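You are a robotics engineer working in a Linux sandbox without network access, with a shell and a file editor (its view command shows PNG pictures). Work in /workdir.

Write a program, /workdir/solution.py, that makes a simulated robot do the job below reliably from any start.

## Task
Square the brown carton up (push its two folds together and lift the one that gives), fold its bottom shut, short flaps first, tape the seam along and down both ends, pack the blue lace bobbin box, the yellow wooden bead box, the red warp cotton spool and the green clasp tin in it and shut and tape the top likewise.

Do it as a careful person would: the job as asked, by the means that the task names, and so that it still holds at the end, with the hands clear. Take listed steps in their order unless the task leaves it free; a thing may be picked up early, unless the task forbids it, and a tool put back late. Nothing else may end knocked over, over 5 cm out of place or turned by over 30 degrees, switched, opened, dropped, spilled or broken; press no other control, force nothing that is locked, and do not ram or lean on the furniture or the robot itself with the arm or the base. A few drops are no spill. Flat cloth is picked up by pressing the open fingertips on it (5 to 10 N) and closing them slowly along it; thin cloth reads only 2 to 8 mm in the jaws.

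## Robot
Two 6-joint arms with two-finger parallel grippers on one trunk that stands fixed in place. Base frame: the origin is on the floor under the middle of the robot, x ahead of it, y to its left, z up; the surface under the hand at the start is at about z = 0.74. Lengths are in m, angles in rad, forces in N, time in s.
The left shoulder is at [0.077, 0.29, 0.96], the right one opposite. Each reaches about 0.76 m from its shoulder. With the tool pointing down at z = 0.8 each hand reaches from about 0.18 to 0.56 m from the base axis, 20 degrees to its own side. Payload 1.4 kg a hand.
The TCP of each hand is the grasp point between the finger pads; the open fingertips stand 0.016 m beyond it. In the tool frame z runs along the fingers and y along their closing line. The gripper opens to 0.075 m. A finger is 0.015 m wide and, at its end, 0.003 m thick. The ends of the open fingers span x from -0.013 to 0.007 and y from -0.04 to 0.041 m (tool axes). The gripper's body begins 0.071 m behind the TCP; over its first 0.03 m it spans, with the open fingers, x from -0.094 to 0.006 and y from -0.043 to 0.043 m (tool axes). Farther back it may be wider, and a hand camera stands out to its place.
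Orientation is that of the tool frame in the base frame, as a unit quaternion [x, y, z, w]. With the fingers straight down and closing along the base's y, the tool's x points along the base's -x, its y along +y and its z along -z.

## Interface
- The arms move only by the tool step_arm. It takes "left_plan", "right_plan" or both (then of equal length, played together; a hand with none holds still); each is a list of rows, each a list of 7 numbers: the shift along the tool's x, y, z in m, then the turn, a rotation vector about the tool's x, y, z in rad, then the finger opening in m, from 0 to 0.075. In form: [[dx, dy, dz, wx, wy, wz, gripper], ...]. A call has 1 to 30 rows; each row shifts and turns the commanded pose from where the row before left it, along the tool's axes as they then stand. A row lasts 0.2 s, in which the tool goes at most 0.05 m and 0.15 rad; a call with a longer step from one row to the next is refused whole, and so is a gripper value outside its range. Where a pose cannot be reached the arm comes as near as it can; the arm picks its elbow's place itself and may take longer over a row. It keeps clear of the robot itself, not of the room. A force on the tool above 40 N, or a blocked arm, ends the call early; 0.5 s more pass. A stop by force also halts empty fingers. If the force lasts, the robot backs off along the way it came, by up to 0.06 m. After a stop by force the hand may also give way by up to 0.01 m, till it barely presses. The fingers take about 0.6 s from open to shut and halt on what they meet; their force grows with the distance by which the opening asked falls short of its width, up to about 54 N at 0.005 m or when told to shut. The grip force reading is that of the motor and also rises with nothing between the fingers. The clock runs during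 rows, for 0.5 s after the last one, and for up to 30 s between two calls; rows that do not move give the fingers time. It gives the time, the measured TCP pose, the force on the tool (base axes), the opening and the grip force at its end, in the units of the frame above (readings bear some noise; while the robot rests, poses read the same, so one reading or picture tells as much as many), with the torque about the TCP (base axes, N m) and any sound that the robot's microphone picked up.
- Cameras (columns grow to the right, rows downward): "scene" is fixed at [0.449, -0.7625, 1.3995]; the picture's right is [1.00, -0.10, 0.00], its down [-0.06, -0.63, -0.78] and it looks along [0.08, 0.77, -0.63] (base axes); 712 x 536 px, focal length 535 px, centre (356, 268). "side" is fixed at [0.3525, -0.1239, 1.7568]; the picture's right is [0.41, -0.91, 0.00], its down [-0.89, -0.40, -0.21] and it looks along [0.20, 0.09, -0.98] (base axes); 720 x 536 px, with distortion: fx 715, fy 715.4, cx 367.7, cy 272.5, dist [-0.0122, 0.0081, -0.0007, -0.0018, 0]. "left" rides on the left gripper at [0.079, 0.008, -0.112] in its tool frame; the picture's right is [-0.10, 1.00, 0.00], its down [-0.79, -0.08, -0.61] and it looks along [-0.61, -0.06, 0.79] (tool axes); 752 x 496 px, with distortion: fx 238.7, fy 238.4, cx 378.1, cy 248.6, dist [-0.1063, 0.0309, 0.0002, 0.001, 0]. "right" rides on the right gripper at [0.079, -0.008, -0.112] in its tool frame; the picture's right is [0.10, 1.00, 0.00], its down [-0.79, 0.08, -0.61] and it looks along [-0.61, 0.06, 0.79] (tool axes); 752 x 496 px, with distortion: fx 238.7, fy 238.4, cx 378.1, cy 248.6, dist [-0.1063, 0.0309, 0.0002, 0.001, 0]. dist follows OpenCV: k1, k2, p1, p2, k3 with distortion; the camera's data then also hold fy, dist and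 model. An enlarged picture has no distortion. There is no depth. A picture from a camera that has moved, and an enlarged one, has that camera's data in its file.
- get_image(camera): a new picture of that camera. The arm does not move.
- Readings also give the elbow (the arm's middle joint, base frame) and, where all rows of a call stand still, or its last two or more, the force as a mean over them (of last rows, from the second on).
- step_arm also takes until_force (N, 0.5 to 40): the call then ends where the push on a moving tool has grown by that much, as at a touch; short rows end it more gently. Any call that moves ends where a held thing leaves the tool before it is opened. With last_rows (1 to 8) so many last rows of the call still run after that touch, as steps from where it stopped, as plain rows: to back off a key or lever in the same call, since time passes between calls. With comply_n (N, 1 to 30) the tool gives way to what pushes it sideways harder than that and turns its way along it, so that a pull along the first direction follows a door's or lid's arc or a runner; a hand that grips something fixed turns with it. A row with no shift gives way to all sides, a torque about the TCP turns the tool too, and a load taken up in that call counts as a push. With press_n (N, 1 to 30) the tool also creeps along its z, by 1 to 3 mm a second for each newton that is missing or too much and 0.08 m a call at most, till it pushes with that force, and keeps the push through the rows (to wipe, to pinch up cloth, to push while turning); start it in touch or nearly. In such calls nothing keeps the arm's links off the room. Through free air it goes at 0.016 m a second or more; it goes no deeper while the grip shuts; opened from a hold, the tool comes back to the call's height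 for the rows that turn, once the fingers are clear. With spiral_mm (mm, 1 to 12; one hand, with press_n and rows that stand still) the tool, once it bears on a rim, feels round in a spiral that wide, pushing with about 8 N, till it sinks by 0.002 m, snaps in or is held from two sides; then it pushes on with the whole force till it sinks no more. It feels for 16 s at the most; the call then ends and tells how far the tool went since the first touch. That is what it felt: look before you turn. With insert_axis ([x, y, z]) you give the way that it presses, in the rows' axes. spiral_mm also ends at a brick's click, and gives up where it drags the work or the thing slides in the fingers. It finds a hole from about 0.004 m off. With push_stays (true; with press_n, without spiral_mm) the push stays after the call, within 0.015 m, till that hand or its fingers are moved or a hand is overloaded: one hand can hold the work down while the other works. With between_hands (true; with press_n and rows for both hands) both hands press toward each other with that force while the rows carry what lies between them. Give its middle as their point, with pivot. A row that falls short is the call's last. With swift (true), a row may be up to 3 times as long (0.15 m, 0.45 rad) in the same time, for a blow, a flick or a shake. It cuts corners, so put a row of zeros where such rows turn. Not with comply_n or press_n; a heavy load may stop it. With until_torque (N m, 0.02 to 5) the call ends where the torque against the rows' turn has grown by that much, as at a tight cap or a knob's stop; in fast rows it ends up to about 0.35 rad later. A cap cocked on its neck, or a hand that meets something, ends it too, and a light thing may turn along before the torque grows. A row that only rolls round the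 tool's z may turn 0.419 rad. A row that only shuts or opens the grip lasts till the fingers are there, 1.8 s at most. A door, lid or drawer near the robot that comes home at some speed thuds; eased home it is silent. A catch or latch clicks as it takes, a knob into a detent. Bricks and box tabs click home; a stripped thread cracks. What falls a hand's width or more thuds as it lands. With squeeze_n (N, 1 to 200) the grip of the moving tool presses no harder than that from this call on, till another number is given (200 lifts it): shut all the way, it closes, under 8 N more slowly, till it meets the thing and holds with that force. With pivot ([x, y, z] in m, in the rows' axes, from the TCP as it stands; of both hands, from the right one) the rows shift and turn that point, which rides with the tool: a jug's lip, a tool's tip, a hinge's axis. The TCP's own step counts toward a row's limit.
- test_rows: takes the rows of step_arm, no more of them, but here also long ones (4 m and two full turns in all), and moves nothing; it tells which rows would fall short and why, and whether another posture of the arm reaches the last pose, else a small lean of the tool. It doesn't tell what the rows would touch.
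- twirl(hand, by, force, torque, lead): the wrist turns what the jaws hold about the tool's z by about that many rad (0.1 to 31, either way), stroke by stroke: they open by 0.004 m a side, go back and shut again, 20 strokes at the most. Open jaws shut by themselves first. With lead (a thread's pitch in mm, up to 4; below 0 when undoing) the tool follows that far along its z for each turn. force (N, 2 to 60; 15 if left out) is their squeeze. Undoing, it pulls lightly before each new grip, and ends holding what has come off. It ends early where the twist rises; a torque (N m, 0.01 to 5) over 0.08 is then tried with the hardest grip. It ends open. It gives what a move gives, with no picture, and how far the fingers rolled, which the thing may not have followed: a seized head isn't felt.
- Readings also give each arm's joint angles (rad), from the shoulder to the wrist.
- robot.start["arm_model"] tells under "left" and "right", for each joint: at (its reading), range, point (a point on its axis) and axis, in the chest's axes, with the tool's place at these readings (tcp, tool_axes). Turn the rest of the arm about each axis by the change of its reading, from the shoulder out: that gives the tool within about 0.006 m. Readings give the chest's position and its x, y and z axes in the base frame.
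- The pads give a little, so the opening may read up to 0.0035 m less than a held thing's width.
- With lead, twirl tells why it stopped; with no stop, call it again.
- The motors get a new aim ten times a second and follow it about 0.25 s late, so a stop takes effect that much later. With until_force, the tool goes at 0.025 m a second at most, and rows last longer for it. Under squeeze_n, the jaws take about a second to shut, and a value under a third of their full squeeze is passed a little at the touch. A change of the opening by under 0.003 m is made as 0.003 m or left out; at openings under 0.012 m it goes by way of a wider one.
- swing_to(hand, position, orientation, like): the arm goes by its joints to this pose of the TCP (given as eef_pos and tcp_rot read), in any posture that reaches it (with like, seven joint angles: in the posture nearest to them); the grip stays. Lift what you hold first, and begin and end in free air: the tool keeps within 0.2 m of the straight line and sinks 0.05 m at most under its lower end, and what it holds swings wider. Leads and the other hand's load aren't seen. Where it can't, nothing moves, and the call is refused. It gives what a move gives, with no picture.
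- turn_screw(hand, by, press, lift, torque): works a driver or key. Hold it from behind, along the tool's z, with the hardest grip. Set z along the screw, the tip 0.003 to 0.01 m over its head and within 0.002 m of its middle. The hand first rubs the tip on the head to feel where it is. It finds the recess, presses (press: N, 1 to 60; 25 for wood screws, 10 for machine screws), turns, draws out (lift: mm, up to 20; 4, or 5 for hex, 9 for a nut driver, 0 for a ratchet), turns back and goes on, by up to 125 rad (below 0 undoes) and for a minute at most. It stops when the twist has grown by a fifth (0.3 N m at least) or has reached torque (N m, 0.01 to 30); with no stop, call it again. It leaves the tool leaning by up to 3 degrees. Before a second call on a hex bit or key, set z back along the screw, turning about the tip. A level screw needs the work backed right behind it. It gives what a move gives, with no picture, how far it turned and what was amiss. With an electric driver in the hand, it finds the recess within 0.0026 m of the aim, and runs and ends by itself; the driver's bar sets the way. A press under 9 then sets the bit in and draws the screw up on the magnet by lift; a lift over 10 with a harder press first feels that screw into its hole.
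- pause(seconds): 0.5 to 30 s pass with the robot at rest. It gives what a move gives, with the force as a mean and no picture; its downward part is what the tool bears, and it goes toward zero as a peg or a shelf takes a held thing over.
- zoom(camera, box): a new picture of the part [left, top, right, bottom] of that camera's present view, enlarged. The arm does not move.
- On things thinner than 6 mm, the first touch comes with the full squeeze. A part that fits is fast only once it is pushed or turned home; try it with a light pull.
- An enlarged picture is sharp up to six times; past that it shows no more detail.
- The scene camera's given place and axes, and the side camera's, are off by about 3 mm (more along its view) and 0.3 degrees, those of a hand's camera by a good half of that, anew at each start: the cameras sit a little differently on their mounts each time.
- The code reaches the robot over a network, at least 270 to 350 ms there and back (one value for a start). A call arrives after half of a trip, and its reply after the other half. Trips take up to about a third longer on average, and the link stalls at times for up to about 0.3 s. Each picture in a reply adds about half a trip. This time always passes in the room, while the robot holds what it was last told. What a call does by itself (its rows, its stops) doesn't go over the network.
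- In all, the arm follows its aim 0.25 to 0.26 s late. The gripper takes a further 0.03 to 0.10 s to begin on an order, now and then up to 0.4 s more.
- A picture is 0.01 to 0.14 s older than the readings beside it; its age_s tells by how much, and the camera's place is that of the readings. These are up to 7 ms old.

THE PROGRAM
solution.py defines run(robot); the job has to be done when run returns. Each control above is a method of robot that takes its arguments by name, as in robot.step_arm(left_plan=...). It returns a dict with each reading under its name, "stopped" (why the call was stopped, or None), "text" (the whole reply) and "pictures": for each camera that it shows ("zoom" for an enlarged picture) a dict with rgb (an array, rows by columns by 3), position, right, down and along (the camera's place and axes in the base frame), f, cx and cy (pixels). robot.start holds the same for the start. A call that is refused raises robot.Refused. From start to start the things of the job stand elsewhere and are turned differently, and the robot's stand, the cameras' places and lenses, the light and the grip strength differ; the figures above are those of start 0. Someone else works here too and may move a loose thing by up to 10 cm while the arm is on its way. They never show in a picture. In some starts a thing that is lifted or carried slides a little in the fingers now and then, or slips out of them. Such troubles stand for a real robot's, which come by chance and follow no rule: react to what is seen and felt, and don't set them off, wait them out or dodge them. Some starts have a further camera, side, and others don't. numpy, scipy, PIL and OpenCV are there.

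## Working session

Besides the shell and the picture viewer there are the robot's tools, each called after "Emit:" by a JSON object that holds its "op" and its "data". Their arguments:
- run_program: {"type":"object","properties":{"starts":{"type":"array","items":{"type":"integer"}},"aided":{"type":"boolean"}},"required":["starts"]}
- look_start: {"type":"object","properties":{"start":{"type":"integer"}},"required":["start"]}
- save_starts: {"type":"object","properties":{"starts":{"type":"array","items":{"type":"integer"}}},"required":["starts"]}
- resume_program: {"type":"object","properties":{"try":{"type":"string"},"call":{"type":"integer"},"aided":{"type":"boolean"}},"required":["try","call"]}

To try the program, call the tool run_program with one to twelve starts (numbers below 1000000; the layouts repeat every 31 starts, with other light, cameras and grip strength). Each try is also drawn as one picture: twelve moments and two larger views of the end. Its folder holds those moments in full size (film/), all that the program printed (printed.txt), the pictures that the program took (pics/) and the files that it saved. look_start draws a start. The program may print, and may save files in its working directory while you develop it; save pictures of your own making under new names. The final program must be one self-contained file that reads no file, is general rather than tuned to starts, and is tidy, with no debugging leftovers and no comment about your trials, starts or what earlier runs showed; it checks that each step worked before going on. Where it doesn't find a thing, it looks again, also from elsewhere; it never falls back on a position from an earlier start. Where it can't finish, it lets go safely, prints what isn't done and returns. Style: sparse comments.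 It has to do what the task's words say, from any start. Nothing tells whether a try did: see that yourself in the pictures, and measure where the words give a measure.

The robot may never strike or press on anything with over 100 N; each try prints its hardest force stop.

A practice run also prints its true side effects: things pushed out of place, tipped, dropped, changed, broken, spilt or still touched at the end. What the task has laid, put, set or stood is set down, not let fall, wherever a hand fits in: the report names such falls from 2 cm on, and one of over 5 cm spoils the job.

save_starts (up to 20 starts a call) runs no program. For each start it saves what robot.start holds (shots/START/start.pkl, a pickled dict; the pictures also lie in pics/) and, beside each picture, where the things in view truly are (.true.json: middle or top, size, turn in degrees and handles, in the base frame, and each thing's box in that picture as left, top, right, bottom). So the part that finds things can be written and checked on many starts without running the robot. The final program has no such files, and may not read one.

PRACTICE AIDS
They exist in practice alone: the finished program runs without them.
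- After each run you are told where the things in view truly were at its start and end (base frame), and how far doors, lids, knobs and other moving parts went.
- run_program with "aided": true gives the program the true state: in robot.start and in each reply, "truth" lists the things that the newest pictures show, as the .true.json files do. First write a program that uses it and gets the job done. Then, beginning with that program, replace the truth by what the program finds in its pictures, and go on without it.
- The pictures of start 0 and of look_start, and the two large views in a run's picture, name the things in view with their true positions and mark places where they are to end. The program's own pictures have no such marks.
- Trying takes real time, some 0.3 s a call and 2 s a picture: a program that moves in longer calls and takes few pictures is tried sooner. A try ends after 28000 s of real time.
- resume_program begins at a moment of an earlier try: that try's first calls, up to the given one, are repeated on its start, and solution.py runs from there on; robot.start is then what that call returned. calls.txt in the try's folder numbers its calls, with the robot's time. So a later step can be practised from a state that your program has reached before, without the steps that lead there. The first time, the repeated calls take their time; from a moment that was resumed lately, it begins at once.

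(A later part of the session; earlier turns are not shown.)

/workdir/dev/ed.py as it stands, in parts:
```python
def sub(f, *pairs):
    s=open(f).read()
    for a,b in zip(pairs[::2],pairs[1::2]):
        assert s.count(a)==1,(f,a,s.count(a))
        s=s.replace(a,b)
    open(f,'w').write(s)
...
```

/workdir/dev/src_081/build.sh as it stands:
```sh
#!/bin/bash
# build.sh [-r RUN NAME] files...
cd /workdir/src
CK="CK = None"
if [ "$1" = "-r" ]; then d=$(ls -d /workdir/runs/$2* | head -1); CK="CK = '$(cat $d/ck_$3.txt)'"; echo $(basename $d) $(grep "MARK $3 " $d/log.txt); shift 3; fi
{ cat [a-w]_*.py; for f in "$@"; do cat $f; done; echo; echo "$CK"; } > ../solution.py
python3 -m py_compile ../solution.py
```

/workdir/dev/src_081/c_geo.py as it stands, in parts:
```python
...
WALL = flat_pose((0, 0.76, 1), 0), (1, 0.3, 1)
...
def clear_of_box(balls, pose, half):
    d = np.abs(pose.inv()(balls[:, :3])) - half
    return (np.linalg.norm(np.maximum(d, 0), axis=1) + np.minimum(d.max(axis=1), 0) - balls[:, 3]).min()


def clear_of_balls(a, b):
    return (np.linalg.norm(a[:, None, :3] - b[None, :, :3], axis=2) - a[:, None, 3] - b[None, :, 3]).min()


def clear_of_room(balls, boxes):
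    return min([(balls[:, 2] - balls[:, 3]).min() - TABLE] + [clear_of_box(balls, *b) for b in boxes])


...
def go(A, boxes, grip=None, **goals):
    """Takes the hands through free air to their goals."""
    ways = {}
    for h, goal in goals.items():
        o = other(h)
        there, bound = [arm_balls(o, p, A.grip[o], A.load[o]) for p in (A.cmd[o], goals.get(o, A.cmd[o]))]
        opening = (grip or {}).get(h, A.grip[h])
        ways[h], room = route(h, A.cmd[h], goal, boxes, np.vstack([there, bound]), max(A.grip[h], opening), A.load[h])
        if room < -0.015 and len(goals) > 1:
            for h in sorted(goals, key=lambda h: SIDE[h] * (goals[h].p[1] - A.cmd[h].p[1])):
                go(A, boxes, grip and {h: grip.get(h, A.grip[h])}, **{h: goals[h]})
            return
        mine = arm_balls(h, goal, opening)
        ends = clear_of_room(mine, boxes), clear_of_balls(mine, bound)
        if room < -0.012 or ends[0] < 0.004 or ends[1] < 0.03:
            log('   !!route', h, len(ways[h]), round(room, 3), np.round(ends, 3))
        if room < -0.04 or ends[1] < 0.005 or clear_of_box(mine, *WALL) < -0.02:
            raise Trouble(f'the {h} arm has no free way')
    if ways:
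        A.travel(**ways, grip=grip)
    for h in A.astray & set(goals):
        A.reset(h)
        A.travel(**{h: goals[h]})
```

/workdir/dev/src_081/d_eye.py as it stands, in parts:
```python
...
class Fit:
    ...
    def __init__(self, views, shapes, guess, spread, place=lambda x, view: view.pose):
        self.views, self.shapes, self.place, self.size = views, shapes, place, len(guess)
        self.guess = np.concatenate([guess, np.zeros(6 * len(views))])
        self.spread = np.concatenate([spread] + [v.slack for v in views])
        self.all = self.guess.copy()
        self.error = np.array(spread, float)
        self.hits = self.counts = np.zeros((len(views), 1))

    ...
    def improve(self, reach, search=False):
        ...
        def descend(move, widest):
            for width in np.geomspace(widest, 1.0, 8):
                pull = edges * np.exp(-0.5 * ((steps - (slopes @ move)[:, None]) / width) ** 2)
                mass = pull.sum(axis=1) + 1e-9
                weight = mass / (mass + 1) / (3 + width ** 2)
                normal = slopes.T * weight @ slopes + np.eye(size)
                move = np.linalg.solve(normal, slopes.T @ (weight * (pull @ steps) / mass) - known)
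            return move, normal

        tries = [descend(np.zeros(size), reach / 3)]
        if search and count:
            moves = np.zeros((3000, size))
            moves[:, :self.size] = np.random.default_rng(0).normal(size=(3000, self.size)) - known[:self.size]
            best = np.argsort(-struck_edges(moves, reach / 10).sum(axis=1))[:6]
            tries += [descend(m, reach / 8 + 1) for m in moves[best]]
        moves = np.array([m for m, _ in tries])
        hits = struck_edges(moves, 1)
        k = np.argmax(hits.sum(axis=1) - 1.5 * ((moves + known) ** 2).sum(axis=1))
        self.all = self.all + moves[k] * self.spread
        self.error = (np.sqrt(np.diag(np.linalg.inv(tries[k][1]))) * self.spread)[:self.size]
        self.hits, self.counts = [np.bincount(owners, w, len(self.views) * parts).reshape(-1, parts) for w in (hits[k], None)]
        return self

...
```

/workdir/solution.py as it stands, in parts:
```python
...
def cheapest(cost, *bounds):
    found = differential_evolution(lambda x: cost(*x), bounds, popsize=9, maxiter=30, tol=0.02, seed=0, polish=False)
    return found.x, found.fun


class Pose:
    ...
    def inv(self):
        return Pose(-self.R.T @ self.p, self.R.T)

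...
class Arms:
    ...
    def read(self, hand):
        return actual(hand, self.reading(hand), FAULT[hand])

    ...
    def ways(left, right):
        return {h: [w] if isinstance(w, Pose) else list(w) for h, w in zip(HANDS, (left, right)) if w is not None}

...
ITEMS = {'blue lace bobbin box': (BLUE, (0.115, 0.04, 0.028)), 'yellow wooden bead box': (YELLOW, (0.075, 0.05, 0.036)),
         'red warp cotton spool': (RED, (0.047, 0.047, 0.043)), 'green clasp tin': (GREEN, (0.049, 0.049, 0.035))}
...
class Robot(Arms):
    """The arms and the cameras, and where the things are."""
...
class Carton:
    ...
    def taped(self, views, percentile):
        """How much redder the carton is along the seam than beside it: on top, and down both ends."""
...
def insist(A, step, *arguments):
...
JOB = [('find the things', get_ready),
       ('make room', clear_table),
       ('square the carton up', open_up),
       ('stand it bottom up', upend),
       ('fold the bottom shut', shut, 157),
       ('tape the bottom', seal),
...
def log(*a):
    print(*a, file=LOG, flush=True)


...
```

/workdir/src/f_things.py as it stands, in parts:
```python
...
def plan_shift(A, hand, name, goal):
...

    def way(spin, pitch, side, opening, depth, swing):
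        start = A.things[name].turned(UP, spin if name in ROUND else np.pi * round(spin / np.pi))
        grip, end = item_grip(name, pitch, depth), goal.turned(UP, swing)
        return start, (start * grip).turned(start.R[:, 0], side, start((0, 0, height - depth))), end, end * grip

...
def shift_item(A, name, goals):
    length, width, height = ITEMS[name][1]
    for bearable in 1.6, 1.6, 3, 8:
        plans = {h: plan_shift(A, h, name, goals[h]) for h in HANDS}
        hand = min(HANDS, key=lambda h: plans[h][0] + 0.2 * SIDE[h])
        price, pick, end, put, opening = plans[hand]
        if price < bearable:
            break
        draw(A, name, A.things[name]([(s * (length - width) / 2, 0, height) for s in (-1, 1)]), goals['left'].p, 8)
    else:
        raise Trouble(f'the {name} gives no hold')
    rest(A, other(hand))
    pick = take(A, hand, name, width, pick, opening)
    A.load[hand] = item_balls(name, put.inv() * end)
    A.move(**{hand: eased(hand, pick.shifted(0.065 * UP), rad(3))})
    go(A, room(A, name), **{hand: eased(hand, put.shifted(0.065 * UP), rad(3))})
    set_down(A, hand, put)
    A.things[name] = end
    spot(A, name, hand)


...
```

```bash
cd /workdir; grep -h "draw\|slid\|!!" runs/085_start*/log.txt | cut -c1-170; cd src; cat g_square.py h_fold.py i_tape.py j_turn.py
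```

```text
   draw left gun [0.09 0.   0.  ] [ 60. -12.  90.] 0.6645696564155342 788.91
   draw right gun [0.09 0.   0.  ] [ 29.  17. -48.] 0.5124389624462735 0.35
   slid [ 0.5303 -0.4185 -0.1404] [ 0.6261 -0.4196 -0.1246] ([0.624, -0.423, 0.769], -8.0, 0)
   draw left gun [-0.09  -0.007  0.   ] [ 60.   8. -89.] 0.6255482230768009 1030.44
   draw right gun [-0.09  -0.007  0.   ] [ 33. -19.  62.] 0.4777447588629133 0.48
   slid [ 0.6261 -0.4196 -0.1246] [ 0.5456 -0.4321 -0.1358] ([0.543, -0.435, 0.769], -8.0, 0)
==== STEP slide ('red warp cotton spool',) 98.3
   draw left red warp cotton spool [0.09 0.   0.  ] [0. 0. 0.] 0.5000707776605564 0.0
   draw right red warp cotton spool [0.09 0.   0.  ] [43. -9. 74.] 0.49591291875602006 0.75
   slid red warp cotton spool [0.3639 0.2497 2.8147] [0.4465 0.2469 1.2493] ([0.444, 0.243, 0.761], 151.0, 0)
==== STEP slide ('green clasp tin',) 121.0
   draw left green clasp tin [-0.048  0.036  0.   ] [19.  1. -0.] 0.4921132085810238 0.11
   draw right green clasp tin [-0.048  0.036  0.   ] [ 49. -15.  76.] 0.5138571376607751 0.95
   slid green clasp tin [0.5728 0.1716 0.0041] [0.5299 0.2022 1.9061] ([0.527, 0.199, 0.758], -127.0, 0)
   draw left gun [0.09 0.   0.  ] [ 60. -12.  91.] 0.23184487645985363 1799.51
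   draw right gun [0.09 0.   0.  ] [ 29. -13.  41.] 0.4938110934643124 0.31
   slid [ 0.5107 -0.5326  0.1841] [ 0.6051 -0.5338  0.1925] ([0.608, -0.537, 0.769], 10.0, 0)
   draw left gun [-0.083  0.035  0.   ] [ 60.  13. -89.] 0.6762792865444032 1980.29
   draw right gun [-0.083  0.035  0.   ] [ 33.  15. -50.] 0.500144017493753 0.43
   slid [ 0.6051 -0.5338  0.1925] [ 0.5309 -0.5021  0.2106] ([0.534, -0.505, 0.769], 11.0, 0)
==== STEP slide ('red warp cotton spool',) 97.9
   draw left red warp cotton spool [-0.018  0.088  0.   ] [ 25.  14. -32.] 0.5061706533534628 0.24
   draw right red warp cotton spool [-0.018  0.088  0.   ] [26. -9. 35.] 0.5103760890610577 0.24
   slid red warp cotton spool [0.5224 0.0001 1.2516] [0.5134 0.0798 1.3057] ([0.517, 0.076, 0.761], 176.0, 0)
==== STEP slide ('green clasp tin',) 120.5
   draw left green clasp tin [0.037 0.082 0.   ] [0. 0. 0.] 0.5001825094255411 0.0
   draw right green clasp tin [0.037 0.082 0.   ] [ 55. -14.  78.] 0.5211653188810698 1.14
   slid green clasp tin [0.4558 0.2186 1.2481] [0.4864 0.2915 2.8272] ([0.49, 0.288, 0.758], 23.0, 0)


# ---------------------------------------------------------------- squaring

def squaring_place(A):
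    """Before the right shoulder, and clear of the leaflet."""
    places = [on_table((0.45 - d, -0.17 + 0.8 * d, rad(3))) for d in np.linspace(0, 0.04, 5)]
    return max(places, key=lambda place: min([0.025] + [clear_of_box(outline_points('carton', place), *box) for box in A.leaflet]))


def see_flat(A):
    step_back(A, whereabouts(A, 'carton').p)
    spot(A, 'carton', *HANDS, *A.fixed)


def reach_flat(A, grip, **poses):
    go(A, room(A), grip, **poses)
    before = A.things['carton']
    if not spot(A, 'carton', *HANDS, *A.fixed):
        raise Trouble('the flat carton has moved')
    A.things['carton'] = before


def drag(A, goal):
    """Slides the flat carton under two fingertips."""
    start = A.things['carton']
    across = heading(np.pi / 2 + start.yaw - start.toward(goal, 0.5).yaw)
    spots = {h: start.inv()(start.p - SIDE[h] * 0.095 * across + 0.009 * UP) for h in HANDS}

    def pose(h, place, lift=0.0, over=0.0):
        out = unit((place(spots[h]) - shoulder(h)) * (1, 1, 0))
        beyond = over * unit(goal(spots[h]) - start(spots[h]))
        return tip_pose(place(spots[h]) + lift * UP + beyond, mix(-UP, out, leans[h]), -out)

    leans = {h: rad(10) for h in HANDS}
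    for h in HANDS:
        while leans[h] < rad(40) and margin(h, [pose(h, p, lift) for p in (start, goal) for lift in (0, 0.06)]) < rad(8):
            leans[h] += rad(4)

    reach_flat(A, {h: 0 for h in HANDS}, **{h: pose(h, start, 0.05) for h in HANDS})
    A.move(*[pose(h, start, 0.002) for h in HANDS])
    A.move(*[[pose(h, start)] * 5 + [pose(h, start.toward(goal, k / 4)) for k in range(1, 5)] + [pose(h, goal, 0, 0.012)]
             for h in HANDS], step=0.009, press_n=7)
    A.move(*[pose(h, goal, 0.06) for h in HANDS])
    for h in HANDS:
        A.reset(h)
    A.things['carton'] = goal


def square(A):
    """The left hand stops the left fold, the right hand pushes the right one and lifts it over."""
    flat = A.things['carton']
    v, u = flat.R[:, 0], -flat.R[:, 1]
    origin = flat.p - 0.07 * u
    fold_error = 0.0

    def blocker(gap, lift=0.0, tilt=27, push=0.0):
        pose = tip_pose(origin - (gap + 0.103) * u + (lift + 0.001) * UP, mix(-UP, u, rad(tilt)), -v)
        return leaning('left', pose, push * (u - 0.3 * UP))

    def lifter(angle, lean=0, push=0.0, down=0.0, lift=0.0, gap=0.0):
        fold = origin + (0.1 + gap + fold_error) * u + (0.006 + lift) * UP + 0.14 * mix(u, UP, rad(angle))
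        z = mix(-UP, u, rad(lean))
        pose = tip_pose(fold + 0.011 * z + 0.0142 * mix(u, UP, rad(lean)), z, u)
        return leaning('right', pose, -push * u - down * UP, fold)

    def squeeze(*rows):
        A.move([blocker(0.01, -0.003, push=0.65 * f) for _, _, f in rows], [lifter(*row) for row in rows], step=0.012, turn=0.05)
        return np.linalg.norm(A.read('right')((-0.013, 0, 0.01)) - A.read('left')((0, 0, TIP)))

    reach_flat(A, {'left': 0, 'right': 0.045}, left=blocker(0.012, 0.05), right=lifter(2, lift=0.05, gap=0.012))
    A.feel(left=blocker(0.012), right=lifter(2, gap=0.012))
    for lean in -10, -14, -7:
        A.move(blocker(0.012, -0.003), lifter(2, lean, gap=0.012, lift=0.003))
        A.move(right=lifter(2, lean, gap=-0.038 - fold_error, lift=0.003), step=0.008, rest=1)
        fold_error += (A.read('right').p - lifter(2, lean).p) @ u
        shut = squeeze((2, lean, 7), (2, lean, 15), (3, lean, 20))
        closer = shut - squeeze((7, lean, 23), (7, lean - 6, 23), (8, lean + 4, 23), (16, lean, 21), (26, lean, 17), (36, lean, 11))
        log('   closer', fold_error, closer)
        if 0.002 < closer < 0.03:
            break
        if closer > 0.03:
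            raise Trouble('the fold slipped from the finger')
        squeeze((26, lean, 10), (14, lean, 10), (4, lean, 8), (3, lean, 0))
        A.move(blocker(0.022, 0.002), lifter(2, lean, gap=0.02, lift=0.01), step=0.012)
    else:
        raise Trouble('the carton does not open')
    squeeze((45, -5, 7))
    plan = (55, -3, 6, 1), (65, 2, 5.5, 3), (75, 8, 5, 6), (85, 12, 4.5, 8)
    A.move(blocker(0.012, -0.002, 36), [lifter(*row) for row in plan], step=0.015)
    A.move([blocker(0.05, 0.03, 40), blocker(0.13, 0.2, 20)], step=0.04)
    plan = (95, 15, 3.5, 9), (105, 18, 2.5, 9), (115, 20, 1.5, 9), (125, 20, 1, 8), (134, 20, 1, 9)
    A.move(right=[lifter(*row) for row in plan], step=0.012)
    A.pause(4)
    plan = (130, 5), (115, 5), (100, 4), (90, 2)
    A.move(right=[lifter(a, 20, 1, down) for a, down in plan] + [lifter(85, lift=0.06, gap=0.02)], step=0.015)
    del A.things['carton']
    A.carton = Carton(Pose(origin + fold_error * u - 0.05 * v + 0.0715 * UP, frame(-v, UP)))


# ---------------------------------------------------------------- folding the flaps

def taping_place(A):
    """Near the robot, but with the end that the left hand presses on well inside the table's edge."""
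    places = [on_table((0.425 + d, -0.145 + 0.7 * d, rad(46 + 75 * d))) for d in np.linspace(0, 0.04, 5)]
    return max(places, key=lambda place: min(A.inland(place((0, 0.075, 0)))[0], 0.04))


def short_pose(box, hand, angle, gap=0.003, push=0.0, arm=0.043, opening=0.065):
    """The inner fingertip behind a short flap at that angle; the outer finger hangs outside the end wall."""
    s = -SIDE[hand]
    R = frame((np.tan(rad(30)), -s * np.tan(rad(20)), -1), -heading(rad(-10 * s)))
    flap = Pose((0, s * 0.1015, -0.003), rot((1, 0, 0), s * rad(angle)))
    tip = flap((0.015, s * gap, arm))
    pose = box * Pose(tip + s * R[:, 1] * opening / 2, R).back(TIP)
    return leaning(hand, pose, (box * flap).R @ (0, -s * push, 0), box(tip))


def spread(A):
    """Bends both short flaps outward, out of the way of the packing hand."""
    at = lambda h, *a, **k: short_pose(A.carton.pose, h, *a, **k)
    bend = lambda h, a, f: leaning(h, at(h, a, -0.003, -f, 0.052), -SIDE[h] * 3 * np.sin(rad(-a)) ** 2 * A.carton.pose.R[:, 1])
    approach(A, {h: 0.065 for h in HANDS}, **{h: at(h, 0, -0.028, arm=0.095) for h in HANDS})
    plan = (0, 0), (-10, 2.2), (-20, 3.5), (-35, 3.2), (-50, 3), (-70, 3), (-90, 3), (-60, 2), (-90, 3)
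    A.move(*[[at(h, 0, -0.028, arm=0.052)] + [bend(h, a, f) for a, f in plan] for h in HANDS], step=0.012, rest=4)
    A.move(*[[at(h, a, -0.003, arm=0.052) for a in (-70, -45)] + [at(h, -20, -0.01, arm=0.095)] for h in HANDS], step=0.02)
    A.carton.upper[2:] = rad(-40)


def fold_short(A, most):
    """Creases each short flap against its end wall, and with both in the fingers brings the carton to the taping place."""
    box, goal = A.carton.pose, A.carton.resting(A.taping, 0)
    at = lambda h, *a, **k: short_pose(box, h, *a, **k)
    pinch = 0.043 * np.sin(rad(most)) + 0.0042
    shut = lambda h, place: short_pose(place, h, most, 0.0015, opening=pinch)
    plan = (0, 0), (10, 2.5), (20, 4.2), (30, 3.8), (45, 3.5), (60, 3.2), (75, 3.2), (90, 3.3), (115, 3.5)
    against = [max(0, f * np.cos(rad(a))) for a, f in plan]
    if A.carton.upper[2:].min() < rad(-20):
        approach(A, {h: 0.065 for h in HANDS}, **{h: at(h, 0, 0.088, arm=0.02) for h in HANDS})
        A.move(*[[at(h, 0, 0.03, 1, 0.025), at(h, 0, push=2.5), at(h, 20, push=3.5), at(h, 35, push=3.5)] for h in HANDS], step=0.012)
        A.move(at('left', 0, 0.03), [at('right', 0, 0.03), at('right', 0, 0.03, arm=-0.012)], step=0.02)
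        A.carton.upper[2:] = 0
    else:
        approach(A, {h: 0.065 for h in HANDS}, left=at('left', 0, 0.03), right=at('right', 0, 0.03, arm=-0.012))
    A.move([at('left', a, push=f) for a, f in plan], [at('right', 0, push=f, arm=-0.012) for f in against], step=0.01)
    A.move(shut('left', box), at('right', 0, 0.02), grip={'left': pinch}, step=0.02, rest=3, squeeze_n=10, loose=True)
    A.move([leaning('left', shut('left', box), -f * box.R[:, 1]) for f in against], [at('right', a, push=f) for a, f in plan],
           step=0.01, loose=True)
    A.move(right=shut('right', box), grip={'right': pinch}, step=0.02, rest=3, squeeze_n=10, loose=True)
    A.carton, A.carton.upper[2:] = goal, rad(90)
    A.move(*[[shut(h, box.toward(goal.pose, k / 4)) for k in range(5)] for h in HANDS], step=0.01, rest=8, loose=True)
    box = goal.pose
    A.move(*[[at(h, a) for a in (115, 90, 70)] + [at(h, 70).back(0.05)] for h in HANDS], grip={h: 0.065 for h in HANDS},
           step=0.02, squeeze_n=200)


def long_pose(box, hand, angle, gap=0.004, push=0.0, arm=0.053, aside=0.0):
    """The shut fingertips behind a long flap at that angle: the left hand has the far flap, the right hand the near one."""
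    s = -SIDE[hand]
    inward, across, roll = rad({'left': (40, -55, 160), 'right': (40, 20, 75)}[hand])
    flap = Pose((s * 0.0715, 0, 0), rot((0, 1, 0), -s * rad(angle)))
    pose = box * tip_pose(flap((s * gap, 0.02, arm)), (-s * np.tan(inward), np.tan(across), -1), heading(roll))
    return leaning(hand, pose, (box * flap).R @ (-s * push, 0, 0) - s * aside * box.R[:, 0])


def fold_long(A):
    box = A.carton.pose
    at = lambda h, *a, **k: long_pose(box, h, *a, **k)
    plan = (0, 0), (10, 3.5), (20, 6), (30, 5.5), (45, 5), (60, 4.5), (75, 4.5), (90, 7)
    against = [f * np.cos(rad(a)) for a, f in plan]
    brace = lambda f: at('left', 0, push=f, arm=-0.006)
    approach(A, {h: 0 for h in HANDS}, left=at('left', 0, 0.03, arm=0), right=at('right', 0, 0.03))
    A.move([brace(f) for f in against[:2]], [at('right', a, push=f) for a, f in plan[:2]], step=0.01)
    # The flap can catch on the corner of a short one, and then needs a firmer push.
    for force, free in (6, 0.1305), (10, 0.12), (14, 0):
        A.move(brace(force), at('right', 25, push=force), step=0.01, rest=1)
        span = (A.read('left')((0, 0, TIP)) - A.read('right')((0, 0, TIP))) @ box.R[:, 0]
        log('   span', force, round(span, 4))
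        if span < free:
            break
    A.move([brace(f) for f in against[3:]], [at('right', a, push=f) for a, f in plan[3:]], step=0.01)
    A.move([at('left', 0, 0.02, arm=0), at('left', 0, 0.02)], at('right', 90, push=9, arm=0.045), step=0.02)
    A.move([at('left', a, push=f) for a, f in plan], [at('right', 90, push=9, arm=0.045, aside=0.6 * f) for f in against], step=0.01)
    A.pause(2)
    log('   long tips', [box.inv()(A.read(h)((0, 0, TIP))) for h in HANDS])
    A.move(*[[at(h, a) for a in (90, 65, 40)] + [at(h, 30, 0.03)] for h in HANDS], step=0.015)
    A.carton.upper[:2] = rad(51)
    A.doubts = A.carton.variants([0, 1], 0)


# ---------------------------------------------------------------- taping

def gun_pose(roller, along, lean):
    """The gun upright over its roller, its handle leaning back from the way it goes."""
    down, side = -mix(UP, along, rad(lean)), np.cross(UP, along)
    return Pose(roller, np.column_stack([down, np.cross(side, down), side]))


def taper(box, y, z, lean, force=(0, 0), x=0.0):
    roller = box((x, y, z))
    gun = gun_pose(roller, box.R[:, 1], lean)
    return leaning('right', leaning('right', gun * WORK_GRIP, 5.3 * UP, gun((-0.11, 0.05, 0))), box.R @ (0, *force), roller)


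def hold_pose(box, z, y=0.075, force=0.0, against=0.0):
    return leaning('left', box * tip_pose((0, y, z), (0, -np.tan(rad(42)), -1), (0, 1, 0)), -force * UP - against * box.R[:, 1])


def keep_pose(box, z, force=0.0, y=0.04):
    return leaning('left', box * tip_pose((0.05, y, z), (-1, -0.9, -1), (0, 1, 0)), -force * UP)


def tape(A):
    """The left hand holds the flaps down; the gun goes up one end, along the seam and down the other end."""
    box, shift = A.carton.pose, vec(0, 0, A.sink)
    at = lambda *a, **k: taper(box * flat_pose(shift, 0), *a, **k)
    roller = lambda: box.inv()((A.read('right') * WORK_GRIP.inv()).p)
    hold = lambda against: hold_pose(box, 0.006, force=16, against=against)
    seat = take_gun(A)
    approach(A, {'left': 0.06}, left=hold_pose(box, 0.08))
    A.move(left=hold_pose(box, 0.045), step=0.012)
    A.move(left=[hold_pose(box, z, force=f) for z, f in ((0.035, 3), (0.02, 7), (0.006, 14))], step=0.008)
    A.carton.upper[:2] = np.pi / 2
    go(A, room(A, 'gun'), right=at(-0.17, -0.04, 0, x=-0.03))
    check_seat(A, seat)
    A.move([hold(0), hold(0), hold(5)], [at(-0.135, -0.062, 0), at(-0.115, -0.062, 0), at(-0.115, -0.062, 0, (7, 0))], step=0.008, rest=4)
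    where(A)
    shift[1] = np.clip(roller()[1] + 0.11, -0.008, 0.008)
    A.move(right=[at(-0.115, z, 0, (7, 1)) for z in (-0.055, -0.02)], step=0.004)
    A.move([hold(5), hold(4), hold(3), hold(1), hold(0)], [at(-0.115, -0.01, 0, (7, 1))]
           + [at(-0.103 - 0.012 * np.cos(a), 0.003 + 0.011 * np.sin(a), 5, (6 - 5 * np.sin(a), -7 * np.sin(a))) for a in rad([0, 30, 60, 90])]
           + [at(-0.02, 0.013, 10, (0.5, -8))], step=0.008)
    A.sink = shift[2] = np.clip(roller()[2] - 0.019, -0.006, 0) * (roller()[1] > -0.06)
    where(A)
    A.move(left=[hold_pose(box, 0.006, force=3), hold_pose(box, 0.03, 0.08)], step=0.012)
    A.move(left=keep_pose(box, 0.03), grip={'left': 0})
    A.move(left=[keep_pose(box, 0.005), keep_pose(box, 0.003, 12)], step=0.008)
    A.move(right=[at(0.04, 0.013, 15, (0.5, -7)), at(0.09, 0.013, 20, (0.5, -6)), at(0.108, 0.013, 25, (0, -2)), at(0.13, 0.008, 35),
                  at(0.13, -0.015, 58)], step=0.009)
    A.move(right=[at(0.113, -0.015, 58), at(0.113, -0.015, 58, (-4, 0)), at(0.113, -0.06, 58, (-4, -0.5))], step=0.008)
    where(A)
    A.heard = ''
    for lean in 42, 36, 31, 26:
        A.move(right=at(0.113, -0.06, lean, (-3, 0)), step=0.008)
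        if 'snap' in A.heard:
            break
    A.move([keep_pose(box, 0.003, 6), keep_pose(box, 0.005), keep_pose(box, 0.05).back(0.05)],
           [at(0.14, -0.055, 40), at(0.15, 0, 30), at(0.13, 0.06, 20)], step=0.015)
    rest(A, 'left')
    lay_gun(A)


# ---------------------------------------------------------------- moving the carton

STANDING = on_table((0.44, -0.13, rad(22)))
TURNING = on_table((0.44, -0.1, rad(-3)))
PACKING = on_table((0.44, -0.19, rad(7)))


def stand_up(A):
    """Lifts the lying carton by the upper flap of its near end and sets it down on its far end."""
    lying, goal = A.carton.pose, A.carton.resting(STANDING, 0)
    edge = Pose(lying((0.0715, 0.03 + 0.07 * A.carton.skew, 0.07)), np.column_stack([-lying.R[:, 2], lying.R[:, 1], UP]))
    z = heading(rad(10))
    grip = edge * tip_pose((0.028, 0, 0), z, np.cross(z, UP)).turned((0, 1, 0), rad(35), (0, 0, 0))
    at = lambda ahead, up: grip.shifted(edge.R @ (ahead, 0, up))

    def hung(tilt):
        hinge = flat_pose((0.0715, 0.03, 0), 0).turned((0, 1, 0), -rad(tilt), (-0.073, 0, TABLE - goal.pose.p[2])).p
        return goal.pose * Pose(hinge - 0.058 * rot_y(rad(80))[:, 0], frame(rot_y(rad(80)) @ z, (0, -1, 0)))

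    approach(A, {'right': 0.07}, right=at(-0.05, 0))
    A.move(right=at(0.008, 0), step=0.015)
    A.move(right=at(0.012, 0.025), step=0.008, grip={'right': 0}, rest=3)
    log('   flap', A.opening('right'))
    A.carton, A.doubts = goal, [A.carton]
    A.move(right=at(0.03, 0.1), step=0.02)
    above = hung(22).shifted(0.02 * UP)
    A.move(right=[A.cmd['right'].toward(above, 0.5).shifted(0.03 * UP), above], step=0.02)
    A.move(right=[hung(tilt) for tilt in (22, 15, 8, 0)], step=0.012, rest=1)
    A.jaws('right', 0.04)
    A.move(right=[eased('right', A.cmd['right'].shifted(d * UP)) for d in (0.03, 0.06)])


def carry(A, place, over=False):
    """Takes the carton by its end walls between two fingertips. To turn it over, they roll a quarter turn; its weight may swing it on."""
    start = A.carton
    pivot = vec(0, 0, -0.02 if start.lower.max() > 1 else -0.05)
    goal = start.resting(place, 0 if over else start.tilt)
    first, last = Pose(start.pose(pivot), start.place.R), Pose(goal.pose(pivot), place.R)
    high = Pose((*last.p[:2], TABLE + 0.14), last.R)
    rolled = lambda axle, angle: axle * Pose((0, 0, 0), rot_y(angle))
    stages = [(first, start), (last, goal)] + [(rolled(axle, np.pi / 2), goal) for axle in (high, last) if over]

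    def clamp(hand, stance, axle, gap=0.0, force=0.0):
        steep, slope, spin = stance
        inward = vec(0, SIDE[hand], 0)
        R = frame(mix(rot_y(slope)[:, 0], inward, steep), inward) @ rot_z(spin)
        corner = max((R @ (x, y, TIP) for x in (-0.013, 0.007) for y in (-0.003, 0.003)), key=inward.dot)
        contact = -(0.102 + gap - 0.0003 * force) * inward
        grip = axle * Pose(contact - corner, R)
        return leaning(hand, grip, axle.R @ inward * force, axle(contact)) if force else grip

    def stance_for(hand):
        boxes = [room(A, 'carton') + carton.panels() for _, carton in stages]

        def cost(*stance):
            poses = [clamp(hand, stance, axle, 0.02) for axle, _ in stages]
            wishes = (stance[0] - 0.85) ** 2 + 0.3 * over * np.cos(stance[2]) ** 2 - 0.4 * margin(hand, poses)
            return wishes + sum(hardship(hand, pose, 0, b, 0.02) for pose, b in zip(poses, boxes))
        stance, price = cheapest(cost, (0.5, 1.15), (-0.2, 1.9), (-2, 4.5))
        log('   stance', hand, np.degrees(stance).round(), round(price, 2))
        return stance

    def hold(*axles, **options):
        A.move(*[[clamp(h, stances[h], axle, 0, 9) for axle in axles] for h in HANDS], step=0.012, turn=0.07, **options)

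    stances = {h: stance_for(h) for h in HANDS}
    approach(A, {h: 0 for h in HANDS}, **{h: clamp(h, stances[h], first, 0.035) for h in HANDS})
    A.carton = goal
    A.move(*[[clamp(h, stances[h], first, *row) for row in ((0.004, 0), (0, 3), (0, 9))] for h in HANDS], step=0.01)
    end = Pose((*last.p[:2], first.p[2]), last.R)
    hold(*[first.toward(end, t).shifted(0.008 * UP) for t in np.linspace(0, 1, 5)])
    if over:
        A.doubts = [start.resting(place, tilt) for tilt in rad([90, 180, -90])]
        hold(*[rolled(high, angle) for angle in np.linspace(0, np.pi / 2, 6)], rest=8)
        views = look_all(A)
        hanging = [Carton(rolled(high, tilt) * flat_pose(-pivot, 0), start.skew, start.upper, start.lower) for tilt in rad(np.arange(-90, 71, 20))]
        tilt = max((c.fitted(views, hanging=True) for c in hanging), key=lambda c: c.support).tilt
        true_box(A)
        A.carton = start.resting(place, 0 if tilt > -0.8 else -np.pi / 2)
        roll = np.clip(np.pi / 2 + A.carton.tilt - tilt, 0, rad(98))
        last = rolled(Pose((*high.p[:2], A.carton.pose(pivot)[2]), high.R), roll)
        hold(rolled(high, roll))
    hold(last.shifted(-0.002 * UP))
    A.move(*[[clamp(h, stances[h], last, *row) for row in ((0, 3), (0.004, 0), (0.035, 0))] for h in HANDS], step=0.008)


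def bring(A, place, distance=0.025, degrees=8):
    """Sees to it that the opened carton stands at the place."""
    aim = numbers(place)
    for again in range(4):
        inspect(A)
        if A.carton.place.near(place, distance, degrees):
            return
        miss = numbers(A.carton.place) - numbers(place)
        aim -= bool(again) * np.clip(miss, (-0.01, -0.01, -0.08), (0.01, 0.01, 0.08))
        carry(A, on_table(aim))
    raise Trouble('the carton does not come to its place')


def upend(A):
    for _ in range(4):
        inspect(A)
        if abs(A.carton.tilt) < 0.5:
            return
        if A.carton.place.near(TURNING, 0.07, 20):
            stand_up(A)
        else:
            carry(A, TURNING)
    raise Trouble('the carton does not stand up')


def change_ends(A):
    A.carton.upper = rad([87, 87, 95, 95])
    A.carton = A.carton.other_end()


def turn_over(A):
    for _ in range(8):
        inspect(A)
        if abs(A.carton.tilt) < 0.5:
            return
        carry(A, TURNING, A.carton.place.near(TURNING, 0.05, 8))
    raise Trouble('the carton does not turn over')
```

```bash
cd /workdir/src; cp -r ../src ../dev/src_085; python3 - <<'E'
exec(open('/workdir/dev/ed.py').read())
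sub('c_geo.py', """        ends = clear_of_room(mine, boxes), clear_of_balls(mine, bound)
        if room < -0.012 or ends[0] < 0.004 or ends[1] < 0.03:
            log('   !!route', h, len(ways[h]), round(room, 3), np.round(ends, 3))
        if room < -0.04 or ends[1] < 0.005 or clear_of_box(mine, *WALL) < -0.02:""",
"""        if room < -0.012 or clear_of_room(mine, boxes) < 0.004 or clear_of_balls(mine, bound) < 0.03:
            log('   !!route', h, len(ways[h]), round(room, 3), np.round([clear_of_room(mine, boxes), clear_of_balls(mine, bound)], 3))
        if room < -0.04 or clear_of_balls(mine, bound) < 0.005 or clear_of_box(mine, *WALL) < -0.02:""")
sub('d_eye.py', "        self.error = np.array(spread, float)\n", "",
 "        self.error = (np.sqrt(np.diag(np.linalg.inv(tries[k][1]))) * self.spread)[:self.size]\n", "",
 "            return move, normal\n", "            return move\n",
 "        moves = np.array([m for m, _ in tries])\n", "        moves = np.array(tries)\n")
E
cat > final.py <<'E'
"""Builds /workdir/solution.py without the development aids."""
import ast, glob, builtins
text = ''.join(open(f).read() for f in sorted(glob.glob('/workdir/src/[a-w]_*.py')))
AIDS = {'log', 'truth', 'where', 'true_box'}
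def aid(n):
    if isinstance(n, ast.If):
        return not n.orelse and all(map(aid, n.body))
    return isinstance(n, ast.Expr) and isinstance(n.value, ast.Call) and getattr(n.value.func, 'id', '') in AIDS
gone = set()
for n in ast.walk(ast.parse(text)):
    if isinstance(n, ast.stmt) and aid(n):
        gone |= set(range(n.lineno, n.end_lineno + 1))
text = ''.join(l for k, l in enumerate(text.splitlines(True), 1) if k not in gone)
head = '''"""Squares a carton up, folds and tapes its bottom, packs four items in it, and folds and tapes its top.

Things are found by fitting their outlines to the pictures. Each step of JOB looks before and after it acts, and is
tried again if it went wrong. A is the Robot throughout.
"""
'''
tail = '''

def run(robot):
    A = Robot(robot)
    for k, (_, *step) in enumerate(JOB):
        try:
            insist(A, *step)
        except Stuck as trouble:
            print(f'Not done ({trouble}): ' + '; '.join(what for what, *_ in JOB[k:]))
            return
    print('The carton is packed and taped.')
'''
text = head + text + tail
open('/workdir/solution.py', 'w').write(text)
tree = ast.parse(text)
loads = {n.id for n in ast.walk(tree) if isinstance(n, ast.Name) and isinstance(n.ctx, ast.Load)}
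attrs = {n.attr for n in ast.walk(tree) if isinstance(n, ast.Attribute) and isinstance(n.ctx, ast.Load)}
bound = set(dir(builtins))
for n in ast.walk(tree):
    if isinstance(n, (ast.FunctionDef, ast.ClassDef)):
        bound.add(n.name)
        if n.name not in loads | attrs and not n.name.startswith('__'): print('unused def', n.name)
    if isinstance(n, ast.Name) and isinstance(n.ctx, ast.Store):
        bound.add(n.id)
        if n.id not in loads and n.id != '_': print('unused name', n.id, n.lineno)
    if isinstance(n, ast.Attribute) and isinstance(n.ctx, ast.Store) and n.attr not in attrs: print('unused attr', n.attr, n.lineno)
    if isinstance(n, ast.arg): bound.add(n.arg)
    if isinstance(n, ast.alias):
        bound.add(n.asname or n.name)
        if (n.asname or n.name) not in loads: print('unused import', n.name)
    if isinstance(n, ast.ExceptHandler): bound.add(n.name)
    if isinstance(n, ast.FunctionDef):
        used = {m.id for m in ast.walk(n) if isinstance(m, ast.Name) and isinstance(m.ctx, ast.Load)}
        made = {m.id for m in ast.walk(n) if isinstance(m, ast.Name) and isinstance(m.ctx, ast.Store)} | {a.arg for a in n.args.args}
        if made - used - {'_', 'self'}: print('unused in', n.name, made - used - {'_', 'self'})
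print('unbound', loads - bound, '| lines', text.count('\n'), '| widest', max(map(len, text.splitlines())))
E
python3 final.py; grep -n "#" ../solution.py | cut -c1-160; grep -n "truth\|true_of\|log(\|FAKE\|WATCH" ../solution.py | grep -v "np.log"
```

```text
unused in carry {'price'}
unused in plan_pack {'height'}
unused def run
unused in spots {'score'}
unused in way {'opening'}
unused in stance_for {'price'}
unused name score 791
unused name score 797
unbound set() | lines 2102 | widest 153
133:# ---------------------------------------------------------------- arms
142:# For each arm, as measured at the start: joint zeros, shoulder shift and tool shift.
358:# ---------------------------------------------------------------- room for the hands
464:# ---------------------------------------------------------------- pictures
656:# ---------------------------------------------------------------- shapes
762:# ---------------------------------------------------------------- finding things
974:# ---------------------------------------------------------------- watching the carton
1123:# ---------------------------------------------------------------- loose things
1320:# ---------------------------------------------------------------- squaring
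1417:# ---------------------------------------------------------------- folding the flaps
1490:    # The flap can catch on the corner of a short one, and then needs a firmer push.
1505:# ---------------------------------------------------------------- the tape gun
1654:# ---------------------------------------------------------------- taping
1713:# ---------------------------------------------------------------- moving the carton
1835:# ---------------------------------------------------------------- packing
1839:# Where in the carton each item is lowered, and how far it is then slid along the seam.
1956:# ---------------------------------------------------------------- the job
```

```bash
cd /workdir/src; python3 - <<'E'
exec(open('/workdir/dev/ed.py').read())
sub('j_turn.py', """        stance, price = cheapest(cost, (0.5, 1.15), (-0.2, 1.9), (-2, 4.5))
        log('   stance', hand, np.degrees(stance).round(), round(price, 2))
        return stance
""", """        return cheapest(cost, (0.5, 1.15), (-0.2, 1.9), (-2, 4.5))[0]
""")
sub('k_pack.py', "    length, width, height = ITEMS[name][1]\n    *wish", "    length, width, _ = ITEMS[name][1]\n    *wish")
sub('f_things.py', "def way(spin, pitch, side, opening, depth, swing):", "def way(spin, pitch, side, _, depth, swing):")
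E
./build.sh dev.py x_job.py cfg.py; time (timeout 500 python3 fake.py 19 | grep "!!\|STEP\|Error\|Traceback" | tail -25); python3 final.py; python3 -m py_compile ../solution.py; cp ../solution.py ../dev/final_086.py
```

```text
==== STEP 0 find the things t 0.0
==== STEP 1 make room t 24.549999999999997
==== STEP 2 square the carton up t 82.85000000000002
==== STEP 3 stand it bottom up t 146.0
==== STEP 4 fold the bottom shut t 169.9
==== STEP 5 tape the bottom t 223.95000000000005
==== STEP 6 change ends t 320.0
==== STEP 7 turn the carton over t 320.0
   !!BOARD right 0.001 call 146 [ 0.4402 -0.2524  0.8294]
   !!BOARD right 0.017 call 147 [ 0.3087 -0.1945  0.986 ]
==== STEP 8 open the top t 368.4
==== STEP 9 pack the blue lace bobbin box t 401.1499999999999
==== STEP 10 pack the yellow wooden bead box t 457.24999999999966
==== STEP 11 pack the red warp cotton spool t 507.5999999999995
==== STEP 12 pack the green clasp tin t 557.1499999999996
==== STEP 13 fold the top shut t 609.3499999999998
==== STEP 14 tape the top t 673.0999999999997
==== STEP 15 put the tape gun back t 770.7999999999997
unused def run
unused in spots {'score'}
unused name score 791
unused name score 797
unbound set() | lines 2101 | widest 153
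real	1m44.584s
user	1m44.115s
sys	0m0.116s
```

Emit:
{"op": "run_program", "data": {"starts": [112,113,114,115,116,117,118,119,120,121,122,123]}}

```text
start 112: the program ran to its end; ended at 1952 s after 976 calls; force stops 1, the hardest at 40 N; side effects: none; picture: runs/086_start112/film.png
truly, at the start (base frame, m): blue lace bobbin box middle [0.618, 0.063, 0.754], turned 108.0 degrees; brown carton inside top [0.354, -0.188, 0.813], turned -153.0 degrees; yellow wooden bead box middle [0.571, -0.07, 0.758], turned -60.0 degrees; red warp cotton spool middle [0.338, -0.002, 0.761], turned -71.0 degrees; green clasp tin middle [0.481, 0.022, 0.757], turned -154.0 degrees; brown carton back wall middle [0.249, -0.291, 0.75], turned to 178.0 degrees (shut 90.0, open 0.0); door middle [0.369, 0.652, 0.999], turned to 0.0 degrees (shut 0.0, open 100.0); brown carton back bottom flap middle [0.211, -0.215, 0.75], turned to 0.0 degrees (shut 90.0, open 0.0); brown carton back top flap middle [0.288, -0.367, 0.75], turned to 0.0 degrees (shut 90.0, open 0.0); brown carton right bottom flap middle [0.186, -0.231, 0.744], turned to -0.0 degrees (shut 90.0, open 0.0); brown carton left wall middle [0.401, -0.215, 0.747], turned to 2.0 degrees (shut 90.0, open 0.0); brown carton right top flap middle [0.259, -0.378, 0.744], turned to -0.0 degrees (shut 90.0, open 0.0); brown carton front bottom flap middle [0.336, -0.152, 0.741], turned to 0.0 degrees (shut 90.0, open 0.0); brown carton front top flap middle [0.413, -0.305, 0.741], turned to 0.0 degrees (shut 90.0, open 0.0); door lever middle [0.573, 0.448, 1.021], turned to -0.0 degrees (shut 0.0, open 40.0); brown carton left bottom flap middle [0.364, -0.141, 0.747], turned to 0.0 degrees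 (shut 90.0, open 0.0)
truly, at the end (base frame, m): brown carton middle [0.384, -0.214, 0.86], turned -40.0 degrees; blue lace bobbin box middle [0.618, 0.063, 0.754], turned 108.0 degrees; brown carton inside top [0.43, -0.159, 0.905], turned -40.0 degrees; yellow wooden bead box middle [0.54, 0.174, 0.758], turned 0.0 degrees; red warp cotton spool middle [0.63, 0.189, 0.761], turned 32.0 degrees; green clasp tin middle [0.688, 0.114, 0.758], turned -114.0 degrees; red tape gun middle [0.149, -0.508, 0.769], turned 58.0 degrees; brown carton left bottom flap middle [0.38, -0.12, 0.903], turned to 96.6 degrees (shut 90.0, open 0.0); brown carton left wall middle [0.354, -0.096, 0.86], turned to 87.5 degrees (shut 90.0, open 0.0); brown carton back bottom flap middle [0.457, -0.136, 0.91], turned to 90.5 degrees (shut 90.0, open 0.0); brown carton back wall middle [0.48, -0.108, 0.86], turned to 92.5 degrees (shut 90.0, open 0.0); brown carton front bottom flap middle [0.406, -0.187, 0.91], turned to 90.5 degrees (shut 90.0, open 0.0); brown carton left top flap middle [0.354, -0.096, 0.778], turned to 0.0 degrees (shut 90.0, open 0.0); brown carton right bottom flap middle [0.484, -0.203, 0.902], turned to 98.0 degrees (shut 90.0, open 0.0); brown carton back top flap middle [0.481, -0.108, 0.775], turned to -1.2 degrees (shut 90.0, open 0.0); brown carton right wall middle [0.51, -0.227, 0.86], turned to 87.5 degrees (shut 90.0, open 0.0)
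truly, parts that move: brown carton back wall turns from 90 (shut) to 0 (open) degrees: 178 at the start, 45 to 178 on the way, 92.5 at the end; door turns from 0 (shut) to 100 (open) degrees: 0 at the start, 0 to 0 on the way, 0 at the end; brown carton back bottom flap turns from 90 (shut) to 0 (open) degrees: 0 at the start, -29.3 to 90.6 on the way, 90.5 at the end; brown carton back top flap turns from 90 (shut) to 0 (open) degrees: 0 at the start, -5.5 to 6.6 on the way, -1.2 at the end; brown carton right bottom flap turns from 90 (shut) to 0 (open) degrees: -0 at the start, -0 to 162.5 on the way, 98 at the end; brown carton left wall turns from 90 (shut) to 0 (open) degrees: 2 at the start, 2 to 135 on the way, 87.5 at the end; brown carton right top flap turns from 90 (shut) to 0 (open) degrees: -0 at the start, -0.1 to -0 on the way, 0 at the end; brown carton front bottom flap turns from 90 (shut) to 0 (open) degrees: 0 at the start, 0 to 90.5 on the way, 90.5 at the end
Setback: a short flap stays up
Setback: a short flap stays up
Setback: a short flap stays up
Setback: the tape does not cover the seam and both ends
Setback: the tape does not cover the seam and both ends
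Setback: the tape does not cover the seam and both ends
Setback: the tape does not cover the seam and both ends
Setback: the tape does not cover the seam and both ends
Setback: the tape does not cover the seam and both ends
Setback: the tape does not cover the seam and both ends
Setback: the tape does not cover the seam and both ends
Setback: the tape does not cover the seam and both ends
Setback: the tape does not cover the seam and both ends
Setback: the tape does not cover the seam and both ends
Setback: an arm was stopped: stopped in row 1 (right hand): the force on the tool passed its limit at 40 N (the readings are from after the stop); the commanded pose is now the measured one
Not done (an arm was stopped: stopped in row 1 (right hand): the force on the tool passed its limit at 40 N (the readings are from after the stop); the commanded pose is now the measured one): tape the bottom; change ends; turn the carton over; open the top; pack the blue lace bobbin box; pack the yellow wooden bead box; pack the red warp cotton spool; pack the green clasp tin; fold the top shut; tape the top; put the tape gun back

start 113: the program ran to its end; ended at 1222 s after 670 calls; force stops 1, the hardest at 40 N; side effects: none; picture: runs/086_start113/film.png
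truly, at the start (base frame, m): brown carton middle [0.438, -0.077, 0.741], turned -51.0 degrees; blue lace bobbin box middle [0.393, 0.217, 0.754], turned -151.0 degrees; brown carton inside top [0.404, -0.105, 0.813], turned -51.0 degrees; yellow wooden bead box middle [0.583, 0.239, 0.758], turned -93.0 degrees; red warp cotton spool middle [0.603, 0.126, 0.761], turned -28.0 degrees; green clasp tin middle [0.451, 0.121, 0.757], turned 43.0 degrees; brown carton left bottom flap middle [0.356, -0.105, 0.747], turned to 0.0 degrees (shut 90.0, open 0.0); brown carton front bottom flap middle [0.372, -0.13, 0.741], turned to 0.0 degrees (shut 90.0, open 0.0); brown carton left wall middle [0.42, -0.053, 0.747], turned to 2.0 degrees (shut 90.0, open 0.0); brown carton back bottom flap middle [0.459, -0.24, 0.75], turned to 0.0 degrees (shut 90.0, open 0.0); brown carton left top flap middle [0.484, -0.002, 0.747], turned to 0.0 degrees (shut 90.0, open 0.0); brown carton right bottom flap middle [0.481, -0.261, 0.744], turned to -0.0 degrees (shut 90.0, open 0.0); brown carton back wall middle [0.526, -0.186, 0.75], turned to 178.0 degrees (shut 90.0, open 0.0); brown carton front top flap middle [0.505, -0.024, 0.741], turned to 0.0 degrees (shut 90.0, open 0.0); brown carton right wall middle [0.545, -0.21, 0.744], turned to 2.0 degrees (shut 90.0, open 0.0); brown carton back top flap middle [0.593, -0.133, 0.75], turned to 0.0 degrees (shut 90.0, open 0.0)
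truly, at the end (base frame, m): brown carton middle [0.383, -0.2, 0.86], turned -44.0 degrees; blue lace bobbin box middle [0.393, 0.217, 0.754], turned -151.0 degrees; brown carton inside top [0.433, -0.149, 0.905], turned -44.0 degrees; yellow wooden bead box middle [0.583, 0.239, 0.758], turned -93.0 degrees; red warp cotton spool middle [0.603, 0.126, 0.761], turned -28.0 degrees; green clasp tin middle [0.451, 0.121, 0.757], turned 43.0 degrees; brown carton front bottom flap middle [0.408, -0.174, 0.91], turned to 90.5 degrees (shut 90.0, open 0.0); brown carton left bottom flap middle [0.387, -0.106, 0.903], turned to 96.5 degrees (shut 90.0, open 0.0); brown carton back bottom flap middle [0.463, -0.127, 0.91], turned to 90.3 degrees (shut 90.0, open 0.0); brown carton right bottom flap middle [0.484, -0.196, 0.906], turned to 91.1 degrees (shut 90.0, open 0.0); brown carton left wall middle [0.362, -0.08, 0.86], turned to 87.3 degrees (shut 90.0, open 0.0); brown carton back wall middle [0.487, -0.102, 0.86], turned to 92.7 degrees (shut 90.0, open 0.0); brown carton right wall middle [0.508, -0.222, 0.86], turned to 87.3 degrees (shut 90.0, open 0.0); door lever middle [0.189, 0.522, 1.021], turned to -0.0 degrees (shut 0.0, open 40.0); brown carton front top flap middle [0.383, -0.2, 0.775], turned to -0.1 degrees (shut 90.0, open 0.0); brown carton left top flap middle [0.362, -0.08, 0.778], turned to 0.0 degrees (shut 90.0, open 0.0)
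truly, parts that move: brown carton left bottom flap turns from 90 (shut) to 0 (open) degrees: 0 at the start, 0 to 161.3 on the way, 96.5 at the end; brown carton front bottom flap turns from 90 (shut) to 0 (open) degrees: 0 at the start, 0 to 90.5 on the way, 90.5 at the end; brown carton left wall turns from 90 (shut) to 0 (open) degrees: 2 at the start, 2 to 135 on the way, 87.3 at the end; brown carton back bottom flap turns from 90 (shut) to 0 (open) degrees: 0 at the start, -30.5 to 90.4 on the way, 90.3 at the end; brown carton left top flap turns from 90 (shut) to 0 (open) degrees: 0 at the start, 0 to 0 on the way, 0 at the end; brown carton right bottom flap turns from 90 (shut) to 0 (open) degrees: -0 at the start, -0 to 160 on the way, 91.1 at the end; brown carton back wall turns from 90 (shut) to 0 (open) degrees: 178 at the start, 45 to 178 on the way, 92.7 at the end; brown carton front top flap turns from 90 (shut) to 0 (open) degrees: 0 at the start, -1.2 to 3.6 on the way, -0.1 at the end
Setback: the tape does not cover the seam and both ends
Setback: the gun slipped from the fingers
Setback: the tape does not cover the seam and both ends
Setback: the tape does not cover the seam and both ends
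Setback: the tape does not cover the seam and both ends
Setback: the tape gun has slid in the fingers
Setback: the gun slipped from the fingers
Setback: the gun is nowhere to be seen
Setback: an arm was stopped: it did not follow its rows
Setback: the tape gun does not come to its place
Setback: the gun is nowhere to be seen
Setback: the gun is nowhere to be seen
Not done (the gun is nowhere to be seen): tape the bottom; change ends; turn the carton over; open the top; pack the blue lace bobbin box; pack the yellow wooden bead box; pack the red warp cotton spool; pack the green clasp tin; fold the top shut; tape the top; put the tape gun back

start 114: the program ran to its end; ended at 1272 s after 666 calls; force stops 0; side effects: none; picture: runs/086_start114/film.png
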